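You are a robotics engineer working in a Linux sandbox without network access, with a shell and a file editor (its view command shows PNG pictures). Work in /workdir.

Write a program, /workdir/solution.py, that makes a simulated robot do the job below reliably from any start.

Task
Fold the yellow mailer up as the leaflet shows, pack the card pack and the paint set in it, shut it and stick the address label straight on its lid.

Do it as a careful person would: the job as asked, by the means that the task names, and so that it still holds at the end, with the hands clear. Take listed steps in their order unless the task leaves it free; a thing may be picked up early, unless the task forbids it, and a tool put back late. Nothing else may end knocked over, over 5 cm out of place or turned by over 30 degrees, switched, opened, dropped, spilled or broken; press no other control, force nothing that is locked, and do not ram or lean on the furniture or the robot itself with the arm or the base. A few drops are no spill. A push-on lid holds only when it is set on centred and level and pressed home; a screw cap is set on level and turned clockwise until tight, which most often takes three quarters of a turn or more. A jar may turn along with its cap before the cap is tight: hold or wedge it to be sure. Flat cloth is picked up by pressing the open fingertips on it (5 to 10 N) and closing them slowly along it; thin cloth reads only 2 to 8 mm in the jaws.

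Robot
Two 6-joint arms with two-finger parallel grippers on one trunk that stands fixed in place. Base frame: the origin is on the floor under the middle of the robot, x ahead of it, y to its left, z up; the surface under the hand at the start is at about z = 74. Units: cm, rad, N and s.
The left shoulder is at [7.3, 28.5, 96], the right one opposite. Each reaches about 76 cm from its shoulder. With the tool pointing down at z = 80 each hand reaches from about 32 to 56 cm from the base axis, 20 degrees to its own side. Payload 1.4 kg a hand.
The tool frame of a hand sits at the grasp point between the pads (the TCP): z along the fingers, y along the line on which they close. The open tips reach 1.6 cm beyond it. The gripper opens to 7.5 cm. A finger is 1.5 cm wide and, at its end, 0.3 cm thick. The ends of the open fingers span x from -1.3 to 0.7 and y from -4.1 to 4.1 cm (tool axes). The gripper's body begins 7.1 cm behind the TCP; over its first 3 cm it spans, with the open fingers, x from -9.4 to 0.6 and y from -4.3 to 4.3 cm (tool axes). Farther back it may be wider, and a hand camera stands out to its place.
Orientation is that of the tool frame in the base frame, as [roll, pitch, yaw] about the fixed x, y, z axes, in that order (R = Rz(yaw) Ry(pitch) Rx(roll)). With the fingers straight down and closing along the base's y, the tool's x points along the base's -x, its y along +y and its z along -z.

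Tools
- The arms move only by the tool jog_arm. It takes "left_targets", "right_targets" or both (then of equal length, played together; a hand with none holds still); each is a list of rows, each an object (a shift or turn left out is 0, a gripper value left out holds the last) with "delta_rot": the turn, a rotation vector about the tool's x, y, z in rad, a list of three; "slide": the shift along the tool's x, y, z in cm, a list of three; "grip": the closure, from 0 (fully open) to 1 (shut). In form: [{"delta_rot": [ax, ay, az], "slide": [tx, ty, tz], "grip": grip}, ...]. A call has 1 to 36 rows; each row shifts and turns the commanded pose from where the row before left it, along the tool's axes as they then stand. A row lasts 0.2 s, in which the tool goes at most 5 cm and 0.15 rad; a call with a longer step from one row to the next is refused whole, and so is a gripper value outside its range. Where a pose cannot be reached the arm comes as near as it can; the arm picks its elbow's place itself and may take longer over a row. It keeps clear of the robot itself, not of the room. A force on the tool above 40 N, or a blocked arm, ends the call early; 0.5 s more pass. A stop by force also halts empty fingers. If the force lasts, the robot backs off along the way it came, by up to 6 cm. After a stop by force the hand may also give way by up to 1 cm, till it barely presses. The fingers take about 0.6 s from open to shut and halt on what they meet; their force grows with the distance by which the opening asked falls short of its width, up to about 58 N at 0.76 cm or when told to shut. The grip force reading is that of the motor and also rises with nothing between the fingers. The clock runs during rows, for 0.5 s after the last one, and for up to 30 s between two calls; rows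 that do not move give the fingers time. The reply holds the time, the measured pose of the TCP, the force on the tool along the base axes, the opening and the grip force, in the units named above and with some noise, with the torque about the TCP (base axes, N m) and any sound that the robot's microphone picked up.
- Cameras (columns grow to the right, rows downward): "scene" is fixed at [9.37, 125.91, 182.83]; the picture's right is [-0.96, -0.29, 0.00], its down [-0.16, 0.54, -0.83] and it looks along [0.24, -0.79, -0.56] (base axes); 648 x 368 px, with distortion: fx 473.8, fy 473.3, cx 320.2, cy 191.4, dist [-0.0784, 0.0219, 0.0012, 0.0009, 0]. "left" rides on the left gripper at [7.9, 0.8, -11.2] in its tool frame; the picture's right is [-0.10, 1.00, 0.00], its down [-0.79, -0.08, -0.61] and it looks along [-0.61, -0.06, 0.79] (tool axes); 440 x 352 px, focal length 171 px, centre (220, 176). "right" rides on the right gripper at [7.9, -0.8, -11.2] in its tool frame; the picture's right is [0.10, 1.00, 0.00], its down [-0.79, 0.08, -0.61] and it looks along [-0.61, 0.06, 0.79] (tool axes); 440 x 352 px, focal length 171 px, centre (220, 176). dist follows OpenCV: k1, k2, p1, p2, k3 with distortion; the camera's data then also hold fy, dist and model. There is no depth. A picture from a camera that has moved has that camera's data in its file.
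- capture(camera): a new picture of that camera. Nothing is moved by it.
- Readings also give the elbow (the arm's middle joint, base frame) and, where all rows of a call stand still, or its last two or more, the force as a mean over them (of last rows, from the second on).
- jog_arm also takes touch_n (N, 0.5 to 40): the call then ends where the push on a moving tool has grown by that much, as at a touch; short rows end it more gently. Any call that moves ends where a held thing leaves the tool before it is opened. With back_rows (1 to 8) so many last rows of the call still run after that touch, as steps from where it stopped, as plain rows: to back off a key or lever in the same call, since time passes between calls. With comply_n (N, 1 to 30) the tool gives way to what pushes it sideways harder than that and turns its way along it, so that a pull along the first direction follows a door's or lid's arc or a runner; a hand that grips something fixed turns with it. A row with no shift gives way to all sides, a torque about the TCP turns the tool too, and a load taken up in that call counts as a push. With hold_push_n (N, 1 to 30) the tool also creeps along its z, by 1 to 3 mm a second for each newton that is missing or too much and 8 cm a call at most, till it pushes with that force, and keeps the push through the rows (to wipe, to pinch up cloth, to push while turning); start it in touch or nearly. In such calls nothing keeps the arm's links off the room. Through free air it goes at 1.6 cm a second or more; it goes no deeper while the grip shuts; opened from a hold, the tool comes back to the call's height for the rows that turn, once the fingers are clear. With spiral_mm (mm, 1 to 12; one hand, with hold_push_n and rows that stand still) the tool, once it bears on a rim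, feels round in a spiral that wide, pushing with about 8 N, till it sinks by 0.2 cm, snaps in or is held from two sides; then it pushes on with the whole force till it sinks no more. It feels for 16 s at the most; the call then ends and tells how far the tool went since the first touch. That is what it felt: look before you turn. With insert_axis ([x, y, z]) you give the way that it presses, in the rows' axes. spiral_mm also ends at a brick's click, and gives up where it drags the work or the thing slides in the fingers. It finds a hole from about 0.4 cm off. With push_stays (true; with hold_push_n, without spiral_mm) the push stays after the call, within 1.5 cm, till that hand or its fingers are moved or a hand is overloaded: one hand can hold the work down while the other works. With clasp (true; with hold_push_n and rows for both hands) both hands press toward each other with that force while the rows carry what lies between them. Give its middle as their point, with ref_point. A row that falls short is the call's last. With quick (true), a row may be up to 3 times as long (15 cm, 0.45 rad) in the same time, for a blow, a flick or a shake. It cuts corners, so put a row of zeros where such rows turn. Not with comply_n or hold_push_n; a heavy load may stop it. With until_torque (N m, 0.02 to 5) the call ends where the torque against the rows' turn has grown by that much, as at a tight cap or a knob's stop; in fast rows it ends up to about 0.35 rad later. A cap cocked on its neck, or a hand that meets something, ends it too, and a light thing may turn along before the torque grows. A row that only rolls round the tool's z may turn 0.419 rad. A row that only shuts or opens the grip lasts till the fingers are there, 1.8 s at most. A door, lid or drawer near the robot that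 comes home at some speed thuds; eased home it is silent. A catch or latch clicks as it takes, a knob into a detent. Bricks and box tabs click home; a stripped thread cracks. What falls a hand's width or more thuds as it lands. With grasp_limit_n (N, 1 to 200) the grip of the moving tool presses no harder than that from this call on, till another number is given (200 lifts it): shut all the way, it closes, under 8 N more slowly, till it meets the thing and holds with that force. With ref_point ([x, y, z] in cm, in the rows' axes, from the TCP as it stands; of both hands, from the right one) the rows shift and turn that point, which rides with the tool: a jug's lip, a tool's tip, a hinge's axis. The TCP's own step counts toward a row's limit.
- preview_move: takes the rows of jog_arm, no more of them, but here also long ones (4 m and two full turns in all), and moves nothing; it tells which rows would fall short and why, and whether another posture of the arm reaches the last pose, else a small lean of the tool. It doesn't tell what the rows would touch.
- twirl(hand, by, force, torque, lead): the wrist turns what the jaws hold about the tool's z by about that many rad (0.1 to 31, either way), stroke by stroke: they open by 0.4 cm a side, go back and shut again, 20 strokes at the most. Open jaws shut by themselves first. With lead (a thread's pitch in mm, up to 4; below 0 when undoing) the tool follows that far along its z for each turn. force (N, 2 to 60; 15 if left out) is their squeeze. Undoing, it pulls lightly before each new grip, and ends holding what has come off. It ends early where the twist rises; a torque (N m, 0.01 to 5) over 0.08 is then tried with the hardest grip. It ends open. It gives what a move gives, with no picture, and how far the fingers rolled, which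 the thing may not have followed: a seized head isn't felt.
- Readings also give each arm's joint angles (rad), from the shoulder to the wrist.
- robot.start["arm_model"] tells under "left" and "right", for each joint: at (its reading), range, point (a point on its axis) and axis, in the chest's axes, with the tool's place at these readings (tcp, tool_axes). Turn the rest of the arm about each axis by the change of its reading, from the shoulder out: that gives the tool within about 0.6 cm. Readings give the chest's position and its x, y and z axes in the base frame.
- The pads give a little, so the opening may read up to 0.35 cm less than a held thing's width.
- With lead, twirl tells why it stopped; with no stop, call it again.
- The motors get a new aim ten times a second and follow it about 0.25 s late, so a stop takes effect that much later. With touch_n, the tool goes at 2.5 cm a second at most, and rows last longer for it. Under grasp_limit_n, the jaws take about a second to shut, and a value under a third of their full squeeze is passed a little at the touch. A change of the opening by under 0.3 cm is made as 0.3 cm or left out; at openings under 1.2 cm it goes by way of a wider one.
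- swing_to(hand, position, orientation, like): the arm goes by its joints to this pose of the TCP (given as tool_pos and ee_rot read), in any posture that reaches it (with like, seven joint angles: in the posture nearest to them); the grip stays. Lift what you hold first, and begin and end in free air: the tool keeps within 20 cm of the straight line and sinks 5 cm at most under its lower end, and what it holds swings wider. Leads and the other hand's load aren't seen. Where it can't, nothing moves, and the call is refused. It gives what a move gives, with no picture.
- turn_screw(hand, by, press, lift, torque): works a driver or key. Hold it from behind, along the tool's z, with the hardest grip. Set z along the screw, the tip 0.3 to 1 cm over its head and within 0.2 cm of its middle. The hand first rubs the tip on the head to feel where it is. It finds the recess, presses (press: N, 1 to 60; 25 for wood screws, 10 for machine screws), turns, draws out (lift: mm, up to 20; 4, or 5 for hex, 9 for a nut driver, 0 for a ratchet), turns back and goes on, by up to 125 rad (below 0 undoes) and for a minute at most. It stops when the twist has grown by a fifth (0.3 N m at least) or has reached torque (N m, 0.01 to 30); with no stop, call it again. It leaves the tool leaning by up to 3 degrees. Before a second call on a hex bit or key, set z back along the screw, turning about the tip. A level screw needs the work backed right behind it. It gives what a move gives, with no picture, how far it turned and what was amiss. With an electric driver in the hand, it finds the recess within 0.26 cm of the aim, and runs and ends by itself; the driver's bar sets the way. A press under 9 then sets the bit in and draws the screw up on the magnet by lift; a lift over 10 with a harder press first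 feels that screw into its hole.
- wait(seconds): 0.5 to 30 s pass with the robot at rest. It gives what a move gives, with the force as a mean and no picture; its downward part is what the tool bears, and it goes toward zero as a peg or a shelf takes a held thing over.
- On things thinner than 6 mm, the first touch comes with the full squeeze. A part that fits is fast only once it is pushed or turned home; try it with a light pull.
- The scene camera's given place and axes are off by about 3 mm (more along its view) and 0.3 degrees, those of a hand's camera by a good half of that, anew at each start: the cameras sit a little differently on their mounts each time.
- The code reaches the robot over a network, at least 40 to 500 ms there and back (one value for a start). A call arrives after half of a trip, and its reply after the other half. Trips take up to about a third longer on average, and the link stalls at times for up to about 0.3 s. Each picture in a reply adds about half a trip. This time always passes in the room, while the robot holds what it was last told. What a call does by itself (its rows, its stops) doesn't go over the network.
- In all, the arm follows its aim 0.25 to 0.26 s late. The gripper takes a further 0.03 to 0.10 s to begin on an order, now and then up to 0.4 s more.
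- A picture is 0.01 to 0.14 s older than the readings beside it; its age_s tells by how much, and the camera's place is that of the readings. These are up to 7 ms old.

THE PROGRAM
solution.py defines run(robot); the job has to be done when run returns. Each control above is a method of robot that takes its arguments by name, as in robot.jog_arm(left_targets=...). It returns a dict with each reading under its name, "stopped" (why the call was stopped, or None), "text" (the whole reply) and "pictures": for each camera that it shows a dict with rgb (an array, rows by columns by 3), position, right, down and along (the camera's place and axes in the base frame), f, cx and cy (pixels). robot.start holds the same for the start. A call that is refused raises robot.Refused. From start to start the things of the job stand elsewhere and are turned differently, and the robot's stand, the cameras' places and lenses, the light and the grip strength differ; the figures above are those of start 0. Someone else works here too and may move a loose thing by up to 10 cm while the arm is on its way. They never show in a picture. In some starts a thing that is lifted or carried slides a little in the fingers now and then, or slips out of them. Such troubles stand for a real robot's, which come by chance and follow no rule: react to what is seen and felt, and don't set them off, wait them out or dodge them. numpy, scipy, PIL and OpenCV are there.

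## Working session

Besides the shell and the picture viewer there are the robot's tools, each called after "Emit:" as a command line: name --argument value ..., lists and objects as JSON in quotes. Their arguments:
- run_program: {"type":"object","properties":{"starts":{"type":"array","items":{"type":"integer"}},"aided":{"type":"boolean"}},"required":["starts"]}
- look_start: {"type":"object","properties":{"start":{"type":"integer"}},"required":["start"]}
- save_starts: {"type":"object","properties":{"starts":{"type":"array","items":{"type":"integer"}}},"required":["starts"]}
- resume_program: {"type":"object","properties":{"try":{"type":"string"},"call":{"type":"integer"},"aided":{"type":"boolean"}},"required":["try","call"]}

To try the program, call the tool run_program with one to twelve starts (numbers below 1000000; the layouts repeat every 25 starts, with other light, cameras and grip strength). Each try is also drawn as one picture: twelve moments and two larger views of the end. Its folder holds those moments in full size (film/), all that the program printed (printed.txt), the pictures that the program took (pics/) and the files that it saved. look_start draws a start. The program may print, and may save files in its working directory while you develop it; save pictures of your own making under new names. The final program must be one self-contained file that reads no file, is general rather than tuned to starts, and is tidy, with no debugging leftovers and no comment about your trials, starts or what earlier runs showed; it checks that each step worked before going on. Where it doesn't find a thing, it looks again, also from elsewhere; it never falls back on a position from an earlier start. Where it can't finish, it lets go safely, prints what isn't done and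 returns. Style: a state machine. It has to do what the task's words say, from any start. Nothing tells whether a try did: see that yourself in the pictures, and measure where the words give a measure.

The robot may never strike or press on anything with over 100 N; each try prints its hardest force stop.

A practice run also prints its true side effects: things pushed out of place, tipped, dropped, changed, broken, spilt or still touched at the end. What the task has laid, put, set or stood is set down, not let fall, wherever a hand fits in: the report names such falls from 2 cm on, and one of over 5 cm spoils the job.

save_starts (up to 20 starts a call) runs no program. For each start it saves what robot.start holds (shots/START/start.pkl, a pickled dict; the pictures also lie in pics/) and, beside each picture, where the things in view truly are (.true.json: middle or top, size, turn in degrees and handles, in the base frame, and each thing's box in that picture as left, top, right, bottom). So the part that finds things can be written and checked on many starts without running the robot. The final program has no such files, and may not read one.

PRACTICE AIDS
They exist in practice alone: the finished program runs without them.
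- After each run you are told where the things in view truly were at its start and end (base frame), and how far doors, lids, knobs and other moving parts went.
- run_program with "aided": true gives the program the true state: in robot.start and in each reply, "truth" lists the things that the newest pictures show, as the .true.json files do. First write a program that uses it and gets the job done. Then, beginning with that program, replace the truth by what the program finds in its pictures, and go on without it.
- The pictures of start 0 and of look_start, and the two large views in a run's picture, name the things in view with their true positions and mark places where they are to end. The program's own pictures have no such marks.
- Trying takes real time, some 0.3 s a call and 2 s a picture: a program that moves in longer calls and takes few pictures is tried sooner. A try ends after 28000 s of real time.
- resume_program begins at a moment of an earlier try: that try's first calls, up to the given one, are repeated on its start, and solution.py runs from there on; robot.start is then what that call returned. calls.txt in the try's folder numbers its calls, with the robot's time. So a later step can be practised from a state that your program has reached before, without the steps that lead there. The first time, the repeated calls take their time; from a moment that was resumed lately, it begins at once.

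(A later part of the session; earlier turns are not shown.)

```bash
cd /workdir; cat src/c_watch.py; cat src/g_job.py
```

```text
# ---------------------------------------------------------------- keeping the map

Shot = namedtuple('Shot', 'hand q picture')
Fit = namedtuple('Fit', 'mailer doubts edges outline')
GOODS = ('card pack', 'paint set')
BOARD, FEEDER, LID_TOP = vec(13, 21, 1.1), vec(12, 14.4, 7.5), 6.3
FINGERTIP = 1.5    # the hand's model leaves this much out, so low things are mapped that much higher
WORK_AREA = (GRID[..., 0] > 18) & (GRID[..., 0] < 68)
IN_REACH = WORK_AREA * ramp(np.hypot(GRID[..., 0] - 6, np.abs(GRID[..., 1]) - 26), 60, 45)


class Looker(Arms):
    """Calibrates the arms and keeps track of the mailer, the goods and the label."""

    def __init__(self, robot):
        super().__init__(robot)
        self.things = {}          # poses of the goods and the label while they lie about
        self.aboard = {}          # their poses in the mailer's frame once they are in it or on it
        self.carried = {}         # for a hand: what it carries, the tool's pose in that thing's frame, and where from
        self.bent = set()         # flaps that have been worked on
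        self.locked = set()       # flaps that the tabs hold
        self.astray = set()       # things that are no longer where the map has them
        self.seen, self.doubts = self.mailer, np.zeros(len(NAMES))
        self.views, self.table_edge = [], 0

    def shoot(self, hand):
        """A picture from a hand, less the colour cast that shows on the grey gripper; burnt-out white stays white."""
        picture = dict(self.robot.capture(camera=hand.name)['pictures'][hand.name])
        grey = picture['rgb'][275:350, 175:265].mean((0, 1)) + 1
        hand.casts.append(grey / grey[1])
        unburnt = ramp(picture['rgb'].min(-1, keepdims=True).astype(float), 250, 200)
        picture['rgb'] = np.clip(picture['rgb'] / np.median(hand.casts, 0) ** unburnt + 0.5, 0, 255).astype(np.uint8)
        return Shot(hand, inverse(hand.side, camera_of(picture) @ inv(hand.mount))[0], picture)

    @staticmethod
    def view(shot):
        hand = shot.hand
        load, doubt = (hand.load, (0.012, 0.35)) if hand.target.push.any() else (0, (0.004, 0.1))
        return View(shot.picture, camera_pose(hand.side, shot.q, hand.errors, hand.mount, load), doubt)

    def scene_view(self):
        picture = self.robot.capture(camera='scene')['pictures']['scene']
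        return View(picture, camera_of(picture), (0.01, 1.0))

    def viewpoints(self, hand, points, height, xs, ys):
        """Free tool poses over a stretch of the table, and the share of some points that the camera sees from each."""
        draw = self.random.uniform
        poses = np.array([tip_at(aim(vec(draw(-0.1, 1), draw(-0.9, 0.4) * hand.side, -1), turn(Z, draw(-100, 100)) @ -X),
                                 (draw(*xs), draw(*sorted(ys)), TABLE + height + draw(0, 4))) for _ in range(500)])
        poses = poses[hand.room(poses) > 2]
        self.expect(len(poses), 'nowhere to look from')
        partner = self.other(hand).balls()
        poses = poses[self.clearance(hand, poses, 0, self.mailer.frames, partner=partner) > 3.5]
        self.expect(len(poses), 'nowhere to look from')
        right, down, ahead = np.moveaxis(apply(np.linalg.inv(poses @ hand.mount), points), -1, 0)
        shown = (np.abs(right) < 1.15 * ahead) & (np.abs(down) < 0.9 * ahead) & ((down < 0) | (np.abs(right) > 0.7 * ahead))
        for row, eye in zip(shown, (poses @ hand.mount)[:, :3, 3]):
            rays = np.linspace(points, eye, 10)[1:].reshape(-1, 3)
            row &= in_sight(self.mailer, eye, points) & np.all((cdist(rays, partner) > RADII + 0.5).all(1).reshape(9, -1), 0)
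        return poses, shown.mean(1)

    # -- calibrating on the flat mailer

    def tour(self, hand, count, height, shots):
        """Add pictures of the mailer from postures unlike those of the pictures so far."""
        corners = apply(self.mailer.frames, CORNERS[:, :4]).reshape(-1, 3)
        poses, shares = self.viewpoints(hand, corners, height, (30, 52), (-6 * hand.side, 20 * hand.side))
        poses, weights = poses[shares >= min(0.5, np.median(shares))], vec(1.5, 1.5, 1.5, 1, 1, 0.7)
        for _ in range(count):
            used = [shot.q * weights for shot in shots if shot.hand is hand]
            self.travel(hand, poses[cdist(inverse(hand.side, poses)[0] * weights, used).min(1).argmax()], 0)
            shots.append(self.shoot(hand))
        self.park(hand)

    def fit_arms(self, shots, passes):
        """Calibrate both arms. Gives the share of the pictures that agree with the result."""
        for rough in passes:
            sightings = [sighting(shot.hand.side, shot.q, shot.hand.mount, self.view(shot), self.mailer, rough)
                         for shot in shots]
            sightings = [s for s in sightings if s]
            self.expect(len(sightings) > 0.6 * len(shots), 'the mailer does not lie where it did')
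            errors = {side: hand.errors for side, hand in self.hands.items()}
            place, errors, misfits = fit_errors(sightings, self.mailer.place, errors)
            self.mailer = self.seen = Mailer(place)
            for side, hand in self.hands.items():
                hand.errors = errors[side]
                hand.target = hand.target._replace(pose=true_pose(side, hand.wanted_q, hand.errors))
        self.views = [self.view(shot) for shot in shots]
        return np.sum(misfits < 3) / len(shots)

    # -- the mailer

    def spreads(self):
        """How far each flap may be from where it is expected; one that is locked or was never bent stays so."""
        def spread(name, doubt):
            if name in self.locked:
                return 1
            if kind(name) in ('base', 'rim'):
                return 0.1
            if {'lid': 'tuck' if self.locked else 'back'}.get(name, name) not in self.bent:
                return 1
            return max(8 if abs(self.mailer.angles[name] - self.seen.angles[name]) > 3 else 5, min(doubt, 20))

        return np.array([spread(*pair) for pair in zip(NAMES, self.doubts)])

    def glance(self, hand):
        """A view from a hand that takes no notice of the goods or the label."""
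        view = self.view(self.shoot(hand))
        poses = [*self.things.items(), *((name, self.mailer.place @ M) for name, M in self.aboard.items()),
                 *((name, hand.pose @ inv(grip)) for hand, (name, grip, _) in self.carried.items())]
        shapes = [apply(M, solid(SIZES[name] + vec(0.8, 0.8, 0.3))) for name, M in poses
                  if name != 'label' or M[2, 3] < TABLE + LID_TOP + 0.5]
        view.ignore(np.reshape(shapes, (-1, 8, 3)))
        return view

    def interpret(self, guess, former, spreads):
        """Update the mailer from the last pictures, seeking round about if it does not fit them."""
        def follow(start):
            mailer, doubts = track(self.views, start, former, spreads)
            return Fit(mailer, doubts, agreement(self.views, mailer), overlap(self.views, mailer))

        fit = follow(guess)
        if fit.edges < 0.15 and fit.outline < 0.85:
            spots = guess.place[:2, 3] + list(product((-7, 0, 7), repeat=2))
            other = follow(search(self.views, guess, spots, yaw_of(guess.place) + vec(-30, -15, 0, 15, 30)))
            if other.outline > fit.outline + (-0.03 if other.edges > max(fit.edges + 0.1, 0.1) else 0.1):
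                fit = other
        self.expect(fit.outline > 0.5, 'the mailer does not look as it should')
        self.mailer, self.seen, self.doubts = fit.mailer, fit.mailer, fit.doubts

    def look(self, thorough=False):
        """Update the map from both hands' cameras; if `thorough`, look again while a flap's angle is in doubt."""
        beliefs = self.mailer, self.seen, self.spreads()
        self.views = [self.glance(hand) for hand in self.hands.values()]
        self.interpret(*beliefs)
        for name, M in self.things.items():
            share = presence(self.views, name, self.mailer, M)
            if share is not None and share < 0.12:
                self.astray.add(name)
        for _ in range(2 * thorough):
            if self.doubts.max() < 9:
                return
            name = NAMES[self.doubts.argmax()]
            index = NAMES.index(name)
            points = np.vstack([apply(self.mailer.but({name: state.angles[name]}).frames[index], MARK[OWNER == index][::5])
                                for state in (self.mailer, *beliefs[:2])])
            self.views.append(self.peek(points, [hand for hand in self.hands.values() if not hand.busy], 9))
            self.interpret(*beliefs)

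    def peek(self, points, hands, height):
        """Go with one of some hands to where its camera sees most of some points."""
        (x, y, _), options = points.mean(0), []
        for hand in hands:
            with suppress(Trouble):
                poses, shares = self.viewpoints(hand, points, height, (min(x, 48) - 9, x + 12), (y - 16, y + 16))
                far = np.linalg.norm((poses @ hand.mount)[:, :3, 3] - points.mean(0), axis=1)
                way = np.linalg.norm(poses[:, :3, 3] - hand.pose[:3, 3], axis=1)
                merits = shares - np.abs(far - 20) / 60 - 0.3 * poses[:, 2, 2] - way / 200
                options.append((merits.max(), hand, poses[merits.argmax()]))
        self.expect(options, 'nowhere to look from')
        _, hand, M = max(options, key=lambda option: option[0])
        self.travel(hand, M, 0)
        return self.glance(hand)

    # -- the goods and the label

    def levels(self, name, point):
        """Heights of what a thing might lie on at a point, the likeliest first."""
        if np.all(np.abs(apply(inv(self.mailer.place), point)[:2]) < (9.3, 5.9)):
            return [TABLE + (LID_TOP if name == 'label' else CARD)]
        if name == 'label':
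            return [TABLE + FEEDER[2]]
        on_board = 'board' in self.obstacles and outside(self.obstacles['board'], vec(*point[:2], TABLE + 0.5)) < 0
        return [TABLE + BOARD[2]] + [TABLE] * (not on_board)

    def notice(self, name, expected=None):
        """A thing's pose in the last pictures, and whether that is certain. Half a view confirms an expected pose."""
        z = self.levels(name, vec(0, 0, 0) if expected is None else expected[:3, 3])[0]
        share, M = spot(self.views, name, self.mailer, z, WORK_AREA, expected)
        if share < 0.25:
            return None, False
        levels = self.levels(name, M[:3, 3])
        near = np.linalg.norm(GRID[..., :2] - M[:2, 3], axis=-1) < 8
        found = [(share, M) if level == z else spot(self.views, name, self.mailer, level, near, M) for level in levels]
        share, M = found[np.argmax([share - 0.06 * rank for rank, (share, _) in enumerate(found)])]
        if M is None:
            return None, False
        if abs(wrap(yaw_of(M) - (-90 if expected is None else yaw_of(expected)))) > 90:
            M = M @ pose(turn(Z, 180))
        as_expected = expected is not None and np.all(np.less(distance(M, expected), (1.5, 0.15)))
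        return M, share > 0.62 or share > 0.4 and as_expected

    def seek(self, name, expected=None):
        """Find a thing and put it on the map.

        Look where it was, by its companion, at what might be it and where no picture has been, but not again and again."""
        company = sum(round_about(self.things.get(item), 10) for item in GOODS if name in GOODS)
        odds, untried = 0.01 + round_about(expected, 6) + 0.1 * company, IN_REACH
        z = self.levels(name, vec(0, 0, 0) if expected is None else expected[:3, 3])[0]
        cells, fresh = (GRID + (z + SIZES[name][2]) * Z).reshape(-1, 3), self.views
        for _ in range(14):
            M, certain = self.notice(name, expected)
            if certain:
                return self.note(name, M)
            shown = np.max([visibility(view, self.mailer, cells) for view in fresh], 0)
            odds = odds * (1 - 0.8 * shown.reshape(IN_REACH.shape))
            guess = cells[cv2.GaussianBlur((odds + 0.1 * round_about(M, 4)) * untried, (0, 0), 3).argmax()]
            untried = untried * (1 - 0.6 * round_about(pose(None, guess), 7))
            hand = self.hands[1 if guess[1] > 0 else -1]
            self.park(self.other(hand))
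            fresh = [self.peek(guess + np.r_[solid(vec(14, 14, 0))[::2], solid(vec(6, 6, 0))[::2]], [hand], 13)]
            self.views = self.views[-1:] + fresh
        raise Trouble('the %s is not to be seen' % name)

    def confirm(self, name):
        """See that a thing lies where the map has it, and find it if it does not."""
        share = presence(self.views, name, self.mailer, self.things[name])
        if share is None or share < 0.55:
            self.seek(name, self.things[name])

    def note(self, name, M):
        """Put a thing on the map, with the feeder or the board that it lies on."""
        self.things[name] = M
        self.astray.discard(name)
        if name != 'label':
            self.obstacles[name] = block(M, SIZES[name])
        elif M[2, 3] > TABLE + FEEDER[2] - 0.1:
            self.obstacles['feeder'] = block(M @ pose(None, (0, 2.6, -FEEDER[2])), FEEDER + (0.8, 0.8, 0.3))
        if all(item in self.things for item in GOODS):
            first, second = (self.things[item][:3, 3] for item in GOODS)
            x, y, z = second - first
            if abs(np.hypot(x, y) - 10) < 1.5 and abs(z) < 0.5 or 'board' not in self.obstacles:
                middle = flat_pose(*(first + second)[:2] / 2, np.degrees(np.arctan2(-x, y)), TABLE - 3)
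                self.obstacles['board'] = block(middle, BOARD + (3 + FINGERTIP) * Z)

    def survey(self):
        """Map the table's free stretch, the feeder, the goods and the board that they lie on."""
        views = self.views
        for name in reversed(SIZES):
            self.views = views
            self.seek(name, self.things.get(name))
        self.table_edge, far = free_table(views)
        self.obstacles['leaflet'] = block(flat_pose(far + 11, 0, 0), (22, 200, 30))
        self.obstacles.pop('unseen', None)


# ---------------------------------------------------------------- the job

RIGHT, LEFT = 1, -1
FIRST, SECOND = 1, -1
ROOMY, DRAG_EFFORT, IMPOSSIBLE = 4, 4, 1000
HANDLES = ['front', *product(('inner', 'back ear'), (RIGHT, LEFT))]


class Job(Labeller):
    """The states of the job. Each does nothing that is done already, and raises Trouble if it did not work."""

    first = None    # the side that is folded first

    def angle(self, name):
        return self.mailer.angles[name]

    def hand_at(self, side):
        """The hand next to a side of the mailer."""
        return self.hands[-side]

    def park_both(self):
        for hand in sorted(self.hands.values(), key=lambda hand: -hand.pose[2, 3]):
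            self.park(hand)

    # -- getting ready

    def find_mailer(self):
        self.park_both()
        views = [self.view(self.shoot(hand)) for hand in self.hands.values()] + [self.scene_view()]
        self.mailer = search(views, Mailer(np.eye(4)), list(product((30, 40, 50), (-15, -5, 5, 15))), range(0, 360, 20))
< truncated lines 279-350 >
...       if self.angle(name) >= FLIPPED - 4:
                    return
            raise Trouble('a flap does not come off the table')

    def crease(self, name):
        """Bend a flap well past upright, so that it stays half up."""
        if self.angle(name) < 50:
            self.loosen(name)
            goals = (120, 110, 100) if name == 'front' else (140, 132, 124, 116)
            way = self.plan_pinch(name, self.hands.values(), ALONG[kind(name)][:2 + (name != 'front')],
                                  [[{name: angle}] for angle in goals])
            self.pinch(name, way)
            self.lead(way.hand, way.settings[-1], press=5.5)
            self.relax(way.hand, [name], 3)
            self.let_go(way.hand)
            self.look(thorough=True)
            self.expect(self.angle(name) > 42, 'a flap has not taken its crease')

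    def push_up(self, name, side, angle, spot, wanted, usual):
        """Sweep a flap round until it stays at the wanted angle, or nearly; `usual` is how a sweep leaves the flaps."""
        hand = self.hand_at(side)
        for _ in range(2):
            if self.angle(name) < wanted and name not in self.locked:
                self.sweep(name, self.steadied(hand, self.plan_sweep, name, hand, angle, spot))
                self.bent.update(usual)
                self.mailer = self.mailer.but(usual)
                if kind(name) == 'wing':
                    self.lift_off(self.other(hand))
                    self.park_both()
                self.look(thorough=True)
        self.expect(self.angle(name) > wanted - 8, 'a flap does not stay up')

    def stand_front(self):
        """Also settles which side is folded first: the one that leaves the nearer hand to hoist the back wall."""
        if self.first is None:
            side = RIGHT if apply(self.mailer.place, 9 * Y)[1] > 0 else LEFT
            usual = {'front': 83, ('front ear', RIGHT): -8, ('front ear', LEFT): -8}
            self.push_up('front', side, 162, (-4 * side, 4.8), 81, usual)
            self.first = side

    def fold_ears(self, which):
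        side = which * self.first
        front, back = ('front ear', side), ('back ear', side)
        if self.angle(('outer', side)) < 35:
            self.push_up(front, side, 148, (-1.6 * side, 4), 79, {front: 87})
            self.push_up(back, side, 152, (0, 4), 80, {back: 87})

    def raise_side(self, which):
        side = which * self.first
        hand, outer, inner = self.hand_at(side), ('outer', side), ('inner', side)
        if self.angle(outer) < 35:
            stories = [[{outer: 48, inner: angle - 48}, {outer: 96, inner: angle - 96}] for angle in (120, 108, 96)]
            slants = side * vec(0, 12, 25, 35, 45)
            way = self.steadied(hand, self.plan_pinch, inner, [hand], (0, 2, -2), stories, 2.4, slants)
            self.pinch(inner, way)
            self.lead(hand, way.settings[-1])
            self.relax(hand, [outer, inner])
            self.let_go(hand)
            self.look(thorough=True)
            self.expect(self.angle(outer) >= 35, 'a side wall does not stay up')

    def plan_hoist(self, side):
        """A pinch on a back ear that raises the back wall by a stage, or from half way up to the top."""
        now = self.angle('back')
        goals = [95] if now > 15 else []
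        goals += [angle for angle in (87, 79, 71, 62, 54) if (now + 15) / 0.58 < angle < now + 65]
        return self.plan_pinch(('back ear', side), [self.hand_at(side)], (side, 0), [[{'back': angle}] for angle in goals],
                               2.8, -side * vec(0, 10, 20, 30, 40, 50))

    def raise_back(self):
        """One hand holds the front wall upright; the other hoists the back wall by its ear, and keeps hold."""
        if self.locked:
            return
        side = -self.first
        hand, helper, ear = self.hand_at(side), self.hand_at(-side), ('back ear', side)
        self.lift_off(hand)
        brace = self.plan_pinch('front', [helper], [5 * side], [[{'front': 89}]], 2.4, side * vec(15, 25))
        self.pinch('front', brace)
        self.lead(helper, brace.settings[-1], press=3)
        self.lead(helper, [{}], press=10)
        for _ in range(6):
            way = self.plan_hoist(side)
            self.pinch(ear, way)
            if way.settings[-1][0]['back'] > 90:
                break
            self.lead(hand, way.settings[-1], press=3)
            self.relax(hand, ['back', ear], 2)
            self.let_go(hand)
            self.look(thorough=True)
        else:
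            raise Trouble('the back wall does not come up')
        self.lead(hand, [{}], press=4)
        self.relax(helper, ['front'], 2)
        self.let_go(helper)
        self.park(helper)
        self.lead(hand, way.settings[-1], press=4)
        self.lead(hand, [{'back': 97}], press=9)
        self.mailer = self.seen = self.mailer.but({'back': 90})

    def roll_side(self, which):
        """Roll a side wall over its ears and click its tabs home; the other hand holds the back wall or the other side."""
        side = which * self.first
        hand, helper = self.hand_at(side), self.hand_at(-side)
        if ('outer', side) in self.locked:
            return
        if which == FIRST:
            self.lead(helper, [{'back': 88}], press=9)
        plan = self.plan_roll if which == FIRST else partial(self.steadied, hand, self.plan_roll)
        self.roll(side, plan(hand, side))
        self.seat(hand, side)
        parts = ['front', 'back', *product(SIDE_PARTS, [side])]
        self.locked.update(parts)
        self.mailer = self.mailer.but({**dict.fromkeys(parts, 90), 'lid': 0})
        (self.let_go if which == FIRST else self.lift_off)(helper)
        self.hold(hand, hand.target.pose)
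        if which == SECOND:
            self.lift_off(hand)
        self.look(thorough=True)

    # -- packing, shutting and labelling

    def in_box(self, name, M):
        return np.all(np.abs(apply(inv(self.mailer.place) @ M, solid(SIZES[name]))[:, :2]) < (9.2, 6.4))

    def pack(self, name):
        if name in self.aboard:
            return
        self.confirm(name)
        if not self.in_box(name, self.things[name]):
            way = self.plan_pack(name)
            self.pick(name, way)
            self.stow(name, way.hand, way.settings[1])
            self.look(thorough=True)
            self.confirm(name)
            self.expect(self.in_box(name, self.things[name]), 'the %s is not in the box' % name)
        self.aboard[name] = inv(self.mailer.place) @ self.things.pop(name)
        self.obstacles.pop(name, None)
        self.astray.discard(name)

    def fold_wing(self, side):
        if self.angle('lid') < 45:
            self.push_up(('wing', side), side, 156, (side, 4), 86, {('wing', side): 93})

    def fold_tuck(self):
        if self.angle('tuck') < 45:
            self.crease_tuck(self.plan_tuck())
            self.look(thorough=True)
            self.expect(self.angle('tuck') > 40, 'the tuck flap has not taken its crease')

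    def shut_lid(self):
        if self.angle('lid') < 82:
            self.shut(self.plan_shut())
            self.park_both()
            self.look(thorough=True)
            self.expect(self.angle('lid') >= 82, 'the lid does not stay shut')
        self.locked.update(NAMES)
        self.mailer = self.seen = self.mailer.but({'lid': 90, 'tuck': 90})

    def stick_label(self):
        if 'label' in self.aboard:
            return
        if not self.carried:
            self.confirm('label')
            if not self.on_lid(self.things['label']):
                self.peel(self.plan_peel())
        if self.carried:
            self.lay()
            self.look()
            self.confirm('label')
        self.expect(self.on_lid(self.things['label']), 'the label is not on the lid')
        self.astray.discard('label')
        self.aboard['label'] = inv(self.mailer.place) @ self.things.pop('label')

    def on_lid(self, M):
        return distance(M, self.label_spot())[0] < 5

    def press_label(self):
        self.rub(self.plan_rub())
        self.park_both()
        self.things['label'] = self.mailer.place @ self.aboard.pop('label')
        self.look()
        self.stick_label()

    # -- after trouble

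    def free_hands(self):
        """Put back goods that are carried, let go of the mailer and park."""
        for hand, (name, grip, source) in list(self.carried.items()):
            if name in GOODS and hand.opening > 3:
                with suppress(Trouble):
                    self.travel(hand, shifted(source, 3.5 * Z))
                    self.set_down(hand, source, grip)
            if name in GOODS and hand in self.carried:
                self.hand_over(hand)
            if name in self.things:
                self.astray.add(name)
        for hand in sorted(self.hands.values(), key=lambda hand: hand.busy is not None):
            with suppress(Trouble):
                if hand.busy is True:
                    self.lift_off(hand)
                elif hand not in self.carried:
                    self.back_out(hand)
        self.park_both()

    def back_out(self, hand):
        """Open a hand that may have a flap between its fingers, and draw it back; a flap that snaps back kicks the box."""
        held, hold = hand.busy or (None, None)
        if held:
            creases = held, PANELS[held][0]
            if 0.12 < hand.opening < 0.8 and np.all(np.less(distance(hand.pose, self.mailer.flap(held) @ hold), (1.5, 0.2))):
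                with suppress(Trouble):
                    self.relax(hand, creases, 2)
            self.mailer = self.mailer.but({name: self.rests[name] for name in creases})
        M, hand.busy = hand.pose, None
        if held or self.clearance(hand, M[None], hand.opening, self.mailer.frames) < 3:
            gape = Target(M, OPEN if hand.opening > 0.8 else 3)
            self.move(hand, Target(M, hand.opening), gape, gape, loose=True, grasp_limit_n=200)
            self.withdraw(hand, M)

    def recover(self):
        self.free_hands()
        if self.table_edge:
            self.locked.discard('lid')
            self.doubts = np.maximum(self.doubts, 12)
            self.look(thorough=True)
            if self.astray:
                for name in list(self.things):
                    self.seek(name, self.things[name])


class Rehearsal(Job):
    """The job in thought, with the mailer in some place: every move goes as planned."""

    def __init__(self, job, place):
        vars(self).update(deepcopy({**vars(job), 'robot': None, 'views': []}))
        self.costs = [0]
        if place is not job.mailer.place:
            self.mailer = job.mailer.but({'place': place})
            for hand in self.hands.values():
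                hand.busy = None

    def effort(self, phase):
        """How cramped the states of a phase are; very much so for each that cannot be reached."""
        for done, (action, *arguments) in enumerate(phase.values()):
            try:
                action(self, *arguments)
            except Trouble:
                return IMPOSSIBLE * (len(phase) - done) + DRAG_EFFORT
        return np.sum(np.maximum(np.subtract(self.costs, 1.5), 0) ** 2)

    def choose(self, *arguments, **options):
        way = super().choose(*arguments, **options)
        self.costs.append(way.cost)
        return way

    def move(self, hand, *targets, **options):
        hand.target = hand.line(targets[-1:], np.inf, np.inf)[-1]
        hand.opening = max(hand.target.opening, CARD)

    def travel(self, hand, goal, opening=None):
        self.move(hand, Target(goal, opening))

    def notice(self, name, expected=None):
        return expected, True

    def skip(self, *arguments, **options):
        pass

    expect = play = jaws = wait = settle = glance = look = confirm = seat = skip


# The states, phase by phase. After trouble the machine goes back to the start of the phase.
PHASES = {
    'get ready': {
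        'find the mailer': (Job.find_mailer,),
        'calibrate the arms': (Job.calibrate,)},
    'crease': {
        'crease the front wall': (Job.crease, 'front'),
        'crease the right back ear': (Job.crease, ('back ear', RIGHT)),
        'crease the left back ear': (Job.crease, ('back ear', LEFT)),
        'crease the right inner wall': (Job.crease, ('inner', RIGHT)),
        'crease the left inner wall': (Job.crease, ('inner', LEFT))},
    'fold the first side': {
        'stand the front wall up': (Job.stand_front,),
        'fold the first ears in': (Job.fold_ears, FIRST),
        'raise the first side wall': (Job.raise_side, FIRST),
        'raise the back wall': (Job.raise_back,),
        'roll the first side wall over': (Job.roll_side, FIRST)},
    'fold the second side': {
        'fold the second ears in': (Job.fold_ears, SECOND),
        'raise the second side wall': (Job.raise_side, SECOND),
        'roll the second side wall over': (Job.roll_side, SECOND)},
    'pack': {
        'pack the card pack': (Job.pack, 'card pack'),
        'pack the paint set': (Job.pack, 'paint set')},
    'finish': {
        'fold the right wing': (Job.fold_wing, RIGHT),
        'fold the left wing': (Job.fold_wing, LEFT),
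        'fold the tuck flap': (Job.fold_tuck,),
        'shut the lid': (Job.shut_lid,),
        'stick the label on': (Job.stick_label,),
        'press the label down': (Job.press_label,)}}
TRIES = 6


def state_table():
    """state: (action and its arguments, next state, state after trouble)."""
    rows = []
    for title, phase in PHASES.items():
        states = {'make room to ' + title: (Job.place_mailer, phase), **phase} if rows else phase
        rows += [(state, action, next(iter(states))) for state, action in states.items()]
    return {state: (action, after[0], back) for (state, action, back), after in zip(rows, rows[1:] + [[None]])}


STATES = state_table()


def work(job, state):
    """Run the machine from a state on. Gives the state that it had to give up in, if any."""
    failures, troubled = Counter(), False
    while state:
        (action, *arguments), onward, back = STATES[state]
        try:
            if troubled:
                job.recover()
            job.setbacks = max(failures.values(), default=0)
            action(job, *arguments)
            failures[state], state, troubled = 0, onward, False
        except (Trouble, np.linalg.LinAlgError, job.robot.Refused) as error:
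            print('Could not %s: %s.' % (state, error))
            failures[state] += 1
            if failures[state] >= TRIES:
                return state
            state, troubled = back, True
    return None


def run(robot):
    job, order = Job(robot), list(STATES)
    stuck = work(job, order[0])
    if stuck:
        with suppress(Trouble, robot.Refused):
            job.free_hands()
        print('Not done: %s.' % ', '.join(order[order.index(stuck):]))
    else:
        print('The mailer is folded, packed, shut and labelled.')
```

```bash
cd /workdir; cat src/b_arm.py
```

```text
# ---------------------------------------------------------------- moving

class Trouble(Exception):
    """A step could not be done as planned; the job looks again and retries."""


class NoRoom(Trouble):
    """The arms cannot do a step with the mailer where it is."""


# A true tool pose, the jaws' opening, and the force and moment to exert there.
Target = namedtuple('Target', 'pose opening push', defaults=(None, np.zeros(6)))
OUT_OF_REACH = 'a pose was out of reach'
USUAL_ERRORS = np.r_[np.zeros(18), 0, 0.001, -0.0005, 0.009, 0.013, 0.006]


def pressing(M, opening, force, side=0.0):
    """Target that exerts a force with the fingertips, `side` cm off the middle."""
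    lever = M[:3, :3] @ vec(0, side, TIP) / 100
    return Target(M, opening, np.r_[force, np.cross(lever, force)])


class Hand:
    """One arm: its readings, its calibration and what it was last told."""

    def __init__(self, side, reply):
        self.side, self.name = side, 'left' if side > 0 else 'right'
        self.errors = USUAL_ERRORS.copy()
        self.parking = pose(aim(vec(0.15, -0.25 * side, -1), vec(-1, 0.8 * side, 0)), (31, 30 * side, 95))
        self.busy = None
        self.casts = []
        self.cargo = np.zeros((0, 4))
        self.update(reply)
        self.rebase()
        self.mount = inv(self.read) @ camera_of(reply['pictures'][self.name])

    def update(self, reply):
        R = Rotation.from_euler('xyz', reply[self.name + '_ee_rot']).as_matrix()
        self.read = pose(R, reply[self.name + '_tool_pos'])
        self.q = inverse(self.side, self.read)[0]
        self.opening = reply[self.name + '_opening']

    def rebase(self):
        """Take the measured pose as the commanded one, as the robot does after a stop."""
        self.commanded, self.commanded_q, self.wanted_q = self.read, self.q, self.q
        self.lead, self.trim, self.checks = np.zeros(6), np.zeros(6), 0
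        self.target = Target(self.pose, 0 if len(self.cargo) else self.opening)

    def check(self):
        """In free air the readings show what is commanded, which a stop leaves a little uncertain."""
        shown = chain(self.side, self.q + self.lead)[0]
        self.checks = 1 + self.checks * np.all(np.less(distance(self.commanded, shown), (1, 0.04)))
        self.commanded = blend(self.commanded, shown, max(1 / self.checks, 0.15))
        self.commanded_q = inverse(self.side, self.commanded)[0]

    @property
    def load(self):
        """Joint torques beyond friction."""
        lag = self.commanded_q - self.q
        return (lag - np.clip(lag, -FRICTION, FRICTION)) * STIFFNESS

    @property
    def pose(self):
        return true_pose(self.side, self.q, self.errors, self.load)

    def tip(self, side=0):
        return apply(self.pose, (0, side * self.opening / 2, TIP))

    def joints_for(self, M):
        """The joint readings at which the tool truly has this pose."""
        read = M
        for _ in range(3):
            q, _ = inverse(self.side, read)
            read = chain(self.side, q)[0] @ inv(true_pose(self.side, q, self.errors)) @ M
        return inverse(self.side, read)[0]

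    def room(self, M):
        """How far poses are from the arm's limits, in a measure like centimetres."""
        q, slack = inverse(self.side, M)
        q = q - self.errors[:6]
        return np.minimum(20 * np.minimum(q - LIMITS[:, 0], LIMITS[:, 1] - q).min(-1), 2 * slack) - 1.2

    def balls(self, M=None):
        return arm_balls(self.side, self.target.pose if M is None else M, self.target.opening)

    def command(self, target):
        """Pose to command for a target: ahead of it by the friction and the load."""
        q = self.joints_for(target.pose)
        self.lead = np.clip(self.lead + 3 * (q - self.wanted_q), -FRICTION, FRICTION)
        self.wanted_q, self.target = q, target
        load = torques(self.side, q, target.push[:3], target.pose[:3, 3], target.push[3:])
        q = q + self.lead + self.trim + load * (1 / STIFFNESS + self.errors[18:24])
        self.commanded_q = np.clip(q, LIMITS[:, 0] + 0.01, LIMITS[:, 1] - 0.01)
        return chain(self.side, self.commanded_q)[0]

    def line(self, targets, speed, spin):
        """Targets at even steps along straight lines."""
        steps, last = [], self.target
        for goal in targets:
            goal = goal if isinstance(goal, Target) else Target(goal)
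            if goal.opening is None:
                goal = goal._replace(opening=last.opening)
            shift, angle = distance(last.pose, goal.pose)
            count = int(np.ceil(max(shift / speed, angle / spin, abs(goal.opening - last.opening) / 1.5,
                                    np.abs(goal.push - last.push).max() / (3.5 if goal.push[2] < last.push[2] else 6), 0.5)))
            for t in np.arange(1, count + 1) / count:
                steps.append(Target(blend(last.pose, goal.pose, t), last.opening * (1 - t) + goal.opening * t,
                                    last.push * (1 - t) + goal.push * t))
            last = goal
        return steps


def block(M, size):
    """An obstacle: a box that stands on the pose M."""
    return inv(M @ pose(None, (0, 0, size[2] / 2))), vec(*size) / 2


def outside(obstacle, points):
    """Distance of points from an obstacle."""
    into, half = obstacle
    beyond = np.abs(apply(into, points)) - half
    return np.linalg.norm(np.maximum(beyond, 0), axis=-1) + np.minimum(beyond.max(-1), 0)


FIXTURES = {'table': block(flat_pose(60, 0, 0, TABLE - 10), (120, 240, 10)),
            'trunk': block(flat_pose(0, 0, 0, 60), (34.5, 87, 26.5)),
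            'leaflet': block(flat_pose(78, 0, 0), (22, 200, 30)),
            'unseen': block(flat_pose(45, 0, 0), (60, 240, 9))}


class Arms:
    """Both arms, with a map of what they must keep clear of."""

    def __init__(self, robot):
        self.robot = robot
        self.hands = {side: Hand(side, robot.start) for side in (1, -1)}
        self.obstacles = dict(FIXTURES)
        self.mailer = Mailer(np.eye(4))
        self.clicks = 0
        self.random = np.random.default_rng(0)

    def other(self, hand):
        return self.hands[-hand.side]

    def expect(self, condition, complaint):
        if not condition:
            raise Trouble(complaint)

    def take(self, reply, moving):
        """Note a reply. A stop cancels what both arms were told; a hand that only held something down presses anew."""
        for hand in self.hands.values():
            hand.update(reply)
        self.clicks += str(reply.get('heard')).count('click')
        if reply['stopped'] or 'pose is now the measured' in reply['text']:
            resting = {hand: hand.target for hand in self.hands.values() if hand not in moving}
            for hand in self.hands.values():
                hand.rebase()
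            for hand, target in resting.items():
                hand.target = hand.target._replace(opening=target.opening)
                if target.push.any():
                    self.play({hand: hand.line([target], 2, 0.1)})
        return reply

    def wait(self, seconds):
        self.take(self.robot.wait(seconds=seconds), [hand for hand in self.hands.values() if hand.target.push[2] < -20])

    def play(self, paths, **options):
        """Run targets, one a row. Gives what went wrong, if anything; a push may aim beyond the arm's reach."""
        rows, short = {hand: [] for hand in paths}, False
        pressed = any(target.push.any() for hand, path in paths.items() for target in [hand.target, *path])
        for i in range(max(map(len, paths.values()))):
            goals = {hand: hand.command(path[min(i, len(path) - 1)]) for hand, path in paths.items()}
            gaps = np.array([distance(hand.commanded, M) for hand, M in goals.items()])
            count = int(np.ceil(max((gaps / (4.8, 0.145)).max(), 0.5)))
            for hand, M in goals.items():
                begin = hand.commanded
                for t in np.arange(1, count + 1) / count:
                    step = inv(hand.commanded) @ blend(begin, M, t)
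                    hand.commanded = hand.commanded @ step
                    rows[hand].append({'slide': step[:3, 3].tolist(), 'delta_rot': rotvec(step[:3, :3]).tolist(),
                                       'grip': float(np.clip(1 - hand.target.opening / OPEN, 0, 1))})
                hand.commanded = M
        for i in range(0, max(map(len, rows.values())), 36):
            batch = {hand.name + '_targets': mine[i:i + 36] for hand, mine in rows.items()}
            reply = self.take(self.robot.jog_arm(**batch, **options), paths)
            if reply['stopped']:
                return reply['stopped']
            short = short or 'short by' in reply['text']
        if short:
            for hand in paths:
                hand.checks = 0
                if not pressed:
                    hand.rebase()
        return OUT_OF_REACH if short and not pressed else None

    def move(self, hand, *targets, speed=2.0, spin=0.1, loose=False, **options):
        """Straight lines through targets. A stop is trouble, but a `loose` hand may lose its hold or fall short."""
        steps = hand.line(targets, speed, spin)
        for _ in range(4):
            stop = self.play({hand: steps}, **options)
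            if not stop or loose and stop == OUT_OF_REACH:
                return
            if 'left the tool' not in stop or hand.name + ' hand' in stop and not loose:
                break
            nearest = np.argmin([distance(hand.pose, step.pose) @ vec(1, 15) for step in steps])
            steps = hand.line(steps[min(nearest + 1, len(steps) - 1):], speed, spin)
        raise Trouble(stop)

    def jaws(self, hand, opening, **options):
        """Work the fingers and leave the arm as it is told."""
        rows = [{'grip': float(1 - opening / OPEN)}] * 2
        self.take(self.robot.jog_arm(**{hand.name + '_targets': rows}, **options), [hand])
        hand.target = hand.target._replace(opening=opening)

    def settle(self, hand, tolerance=0.12):
        """In free air, take out what is left between the tool and its target."""
        for _ in range(3):
            shift, angle = distance(hand.pose, hand.target.pose)
            if shift < tolerance and angle < 0.012:
                return
            miss = hand.wanted_q - hand.q
            lead = np.where(np.abs(miss) > 0.0015, np.sign(miss) * FRICTION, hand.lead)
            hand.trim = np.clip(hand.trim + 0.8 * miss * (lead * hand.lead > 0), -0.02, 0.02)
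            hand.lead = lead
            self.move(hand, hand.target)

    # -- clearance and routes

    def clearance(self, hand, poses, opening, frames, touching=(), partner=None):
        """For each pose, the least gap of an arm from itself, the room, the mailer's panels and the other arm.

        The fingers may meet whatever `touching` names; the table stands for flat panels, too."""
        balls = arm_balls(hand.side, poses, opening)
        centres = np.concatenate([balls, apply(poses, hand.cargo[:, :3])], 1)
        radii = np.r_[RADII, hand.cargo[:, 3]]
        gaps = panel_gaps(frames, centres) - radii
        met = np.array([name in touching for name in NAMES]) | ('table' in touching) & (frames[..., 2, 2] > 0.995)
        gaps[..., :FINGERS] += 99 * met[..., None]
        gaps = [gaps.min((1, 2)), own_gap(balls)]
        for name, obstacle in self.obstacles.items():
            gaps.append((outside(obstacle, centres) - radii)[:, FINGERS * (name in touching):].min(1))
        if partner is not None:
            apart = cdist(centres.reshape(-1, 3), partner.reshape(-1, 3)) - np.resize(RADII, partner.size // 3)
            gaps.append((apart.min(1).reshape(len(poses), -1) - radii).min(1) - 1)
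        return np.min(gaps, axis=0)

    def route(self, hand, goal, opening):
        """A path of poses to the goal that is straight in the joints between a few waypoints."""
        begin, side = hand.target.pose, hand.side
        gaps = partial(self.clearance, hand, opening=max(opening, hand.target.opening),
                       frames=self.mailer.frames, partner=self.other(hand).balls())
        ends = np.array([begin, goal])
        tight = gaps(ends)

        def leg(a, b):
            count = int(np.ceil(max(np.abs((b - a) * (50, 50, 40, 32, 28, 22)).sum() / 4.5, 1)))
            poses = chain(side, np.linspace(a, b, count + 1)[1:])[0]
            need = (tight - 0.3 + 0.15 * cdist(poses[:, :3, 3], ends[:, :3, 3])).min(1)
            return list(poses) if np.all(gaps(poses) >= np.minimum(need, 2.0)) else None

        draw, rest, joints = self.random.uniform, vec(0.1, 0.1, 1.4, 1.2, 1.57, 0), inverse(side, ends)[0]
        low, high = np.minimum(EASY[:, 0], joints.min(0)), np.maximum(EASY[:, 1], joints.max(0))
        for attempt in range(500):
            lifts = np.maximum(draw(-0.3, 1, 3), 0) * min(attempt / (1 + len(hand.cargo)), 15)
            stops = [inverse(side, shifted(M, lift * Z))[0] for M, lift in zip(ends, lifts)]
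            middle = stops[0] + (stops[1] - stops[0]) * draw(0.2, 0.8)
            if attempt % 3 == 1:
                stops.insert(1, inverse(side, shifted(chain(side, middle)[0], (draw(-16, 2), draw(-6, 6), lifts[2])))[0])
            elif attempt % 3 == 2 and attempt > 12 * (1 + len(hand.cargo)):
                stops.insert(1, middle + (rest - middle) * draw(0, 1.2, 6))
            stops = [joints[0], *np.clip(stops, low, high), joints[1]]
            path = []
            for a, b in zip(stops, stops[1:]):
                poses = leg(a, b)
                if poses is None:
                    break
                path += poses
            else:
                return path
        raise NoRoom('no free way for the %s hand' % hand.name)

    def travel(self, hand, goal, opening=None):
        """Go through free air to a pose."""
        opening = hand.target.opening if opening is None else opening
        path, kept = self.route(hand, goal, opening), [hand.target.pose]
        for M, after in zip(path, path[1:]):
            shift, angle = distance(kept[-1], after)
            if shift > 4.3 or angle > 0.125:
                kept.append(M)
        hand.trim = np.zeros(6)
        half = max(len(kept) // 2, 3)
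        self.move(hand, *kept[1:half], *(Target(M, opening) for M in kept[half:] + [goal]), speed=4.5, spin=0.135)
        if not len(hand.cargo):
            hand.check()

    def park(self, hand):
        """If the other hand is in the way and holds nothing down, that one goes first."""
        other = self.other(hand)
        if distance(hand.target.pose, hand.parking)[0] > 1:
            try:
                self.travel(hand, hand.parking, 0)
            except NoRoom:
                self.expect(not other.busy, 'the %s hand is hemmed in' % hand.name)
                self.travel(other, other.parking, 0)
                self.travel(hand, hand.parking, 0)

    def leeway(self, hand, poses, opening, mailer):
        """How far poses are from the arm's limits and from all that is not between or under the fingers."""
        touching = [*NAMES, *self.obstacles.keys() - {'trunk'}]
        gaps = self.clearance(hand, poses, opening, mailer.frames, touching, self.other(hand).balls())
        return np.minimum(hand.room(poses), gaps)

    def withdraw(self, hand, M):
        """Draw the fingers back along themselves, and upward where the arm cannot go that far."""
        backs, merits = (7, 5, 3.2, 1.5), (0.3, 0.2, 0.1, -0.9)
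        ways = np.array([(back_off(M, min(by, 3)), shifted(back_off(M, by), (7 - by) * Z)) for by in backs])
        rooms = self.leeway(hand, ways.reshape(-1, 4, 4), hand.target.opening, self.mailer).reshape(-1, 2).min(1)
        self.move(hand, *ways[np.argmax(np.minimum(rooms, 0) + merits)], loose=True)
```

```bash
cd /workdir; sed -n 28,108p src/g_job.py; tail -n 25 runs/080_start137/out.txt | cut -c1-260
```

```text
    def find_mailer(self):
        self.park_both()
        views = [self.view(self.shoot(hand)) for hand in self.hands.values()] + [self.scene_view()]
        self.mailer = search(views, Mailer(np.eye(4)), list(product((30, 40, 50), (-15, -5, 5, 15))), range(0, 360, 20))
        shapes = apply(self.mailer.frames, CORNERS)
        area = sum(view.total(view.clear, shapes) for view in views)
        self.expect(silhouette(views, self.mailer) > 0.3 * area + 500, 'the flat mailer is not to be seen')

    def calibrate(self):
        """Picture the flat mailer from high up, map the table, then go on from lower down."""
        shots = [self.shoot(hand) for hand in self.hands.values()]
        for count, height, passes in ((3, 14, (True, False)), (7, 5, (True, False))):
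            for hand in self.hands.values():
                self.tour(hand, count, height, shots)
            shots += [self.shoot(hand) for hand in self.hands.values()]
            self.expect(self.fit_arms(shots, passes) > 0.8, 'the mailer moved while it was being measured')
            self.survey()
            self.park_both()

    def place_mailer(self, phase):
        """Drag the mailer to where the states of a phase have most room, unless they have enough where it is."""
        if self.angle('lid') > 45:
            return
        stay = Rehearsal(self, self.mailer.place).effort(phase) + ROOMY * max(self.setbacks - 1, 0)
        stay += 20 * self.crowding(self.mailer.place, -0.5)
        if stay < ROOMY:
            return
        efforts = [(stay - DRAG_EFFORT, None)]
        for place in self.work_places():
            efforts.append((Rehearsal(self, place).effort(phase), place))
            if sum(effort < IMPOSSIBLE for effort, _ in efforts) > 4:
                break
        least, goal = min(efforts, key=lambda pair: pair[0])
        if goal is None:
            return
        for attempt in range(1, 9):
            self.free_hands()
            self.drag(self.slide_path(goal))
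            miss = max(distance(self.mailer.place, goal) / vec(1, 0.05))
            if miss < 0.9 or miss < 3.5 and Rehearsal(self, self.mailer.place).effort(phase) < least + 1.5 * attempt:
                return
        raise Trouble('the mailer does not follow')

    def drag(self, path):
        """Pull the mailer along a path by the flap that serves best."""
        costs = {}
        for name in HANDLES:
            flat = self.angle(name) < FLIPPED - 4
            if name in self.locked and name != 'front' or flat and not self.imagine(self.mailer, self.plan_flip, name):
                continue
            way = self.imagine(self.mailer.but({name: FLIPPED}) if flat else self.mailer, self.plan_drag, name, path)
            if way:
                costs[name] = way.cost + 0.7 * flat
                if costs[name] < 3:
                    break
        self.expect(costs, 'no flap to drag the mailer by')
        name = min(costs, key=costs.get)
        self.loosen(name)
        way = self.plan_drag(name, path)
        self.pinch(name, way)
        self.lead(way.hand, way.settings[-1], press=1)
        self.relax(way.hand, [name], 1)
        self.let_go(way.hand)
        self.look(thorough=True)

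    # -- folding

    def loosen(self, name):
        """Get a flap's edge off the table."""
        if self.angle(name) < FLIPPED - 4:
            way = self.plan_flip(name)
            self.arrive(way)
            for dip in (5.5, 8, 4, 10):
                self.flip(name, way, dip)
                self.look(thorough=True)
                if self.angle(name) >= FLIPPED - 4:
                    return
            raise Trouble('a flap does not come off the table')

    def crease(self, name):
#746 1426s l [-33.1 -11.8 9.7] m[0.01 0.02 -0.27] 0.3° F [1 0 -1] o6.54 
#747 1427s l [-33.1 -11.7 10.1] m[-0.01 0.14 0.05] 0.4° F [-0 -0 -1] o6.54 
#748 1428s l [-33 -11.8 10 ] m[0.09 -0.01 -0.01] 0.3° F [-1 0 -2] o6.54 
#749 1432s l [-33.3 -12.2 8.1] m[0 -1.24 -0.14] 2.3° F [5 -6 9] o0.91 
 tab 8.57 0.12 #750 jaws 0.00>0.04 grip 52 Fz 8  
#752 1438s l [-34.5 -7.3 13.9] m[-0.08 -0.1 0.04] 0.4° F [0 -2 -1] o0.04 
#753 1440s l [-34.4 -7.4 17.9] m[0.05 -0.14 0.02] 0.2° F [1 -1 -2] o0.04 
 NOTICE #754 label False true 39.3 34.1 -75 z89.3 off -7.21 31.24 -9.1° dz-7.8 in box frame -34.41 -6.07 15.9°
#755 1443s l [-0.3 2.1 15.4] m[0.01 0.12 -0.21] 0.3° F [-3 -3 -0] o0.04 
 LOOK #757 1443s cpu0.2 fit 0.74 off -0.08 -0.02 0.3° |  | ERR  
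#758 1446s l [-0.7 1.5 13.1] m[-0.03 0.07 -0.55] 0.5° F [3 2 -0] o0.04 
#759 1447s l [-0.7 1.4 13.2] m[-0.1 -0.02 -0.43] 0.6° F [0 1 -2] o0.04 
#760 1448s l [-0.5 1.5 13.8] m[0.16 0.12 0.17] 0.7° F [1 2 1] o0.04 
#761 1450s l [-0.5 1.5 13.8] m[0.09 0.08 0.15] 0.5° F [2 1 -0] o0.04 
#762 1455s l [-0.6 -2.4 7.7] m[0.03 0.03 0.64] 1.1° F [0 0 1] o0.04 
 > pin the label right yaw -150 tilt 30 cost 1.4 k1 other:1.9 Ro/finger12:2.1
#763 1461s r [0.2 0.9 11.1] m[0.19 -0.1 -0.26] 0.5° F [0 2 -1] o0.00 
#764 1462s r [-0.1 1.1 7.3] m[-0.1 0.12 0.18] 0.7° F [-1 1 0] o0.00 
#765 1464s r [-0.2 1.1 6.9] m[-0.17 0.13 0.46] 0.3° F [-1 -2 19] o0.00 lag9.2/0.24 
#766 1466s l [-0.8 -2.5 7.7] m[-0.16 -0.03 0.31] 1.0° F [-2 -0 -0] o2.17 a pose was out of reach
#767 1467s l [-0.8 -2.5 7.7] m[-0.15 3.97 -3.68] 1.0° F [-0 -1 -0] o2.20 a pose was out of reach
#768 1470s r [1.3 1.6 13.5] m[-0.01 -0.22 -0.95] 0.8° F [-0 -0 -1] o0.00 
 LOOK #770 1470s cpu0.1 fit 0.69 off 0.00 -0.00 -0.3° |  | ERR  
== CK 770 press the label down t=1470 Lfe=90 Li=92 Lr=87 li=91 Lo=90 Lw=89 ba=91 tu=88 Lbe=90 Rw=91 Rbe=90 fr=89 Ro=90 Rr=89 Ri=90 Rfe=90
 > press the label on right yaw -90 tilt 11 cost 1.8 k0 reach:1.2 j4:4.0
```

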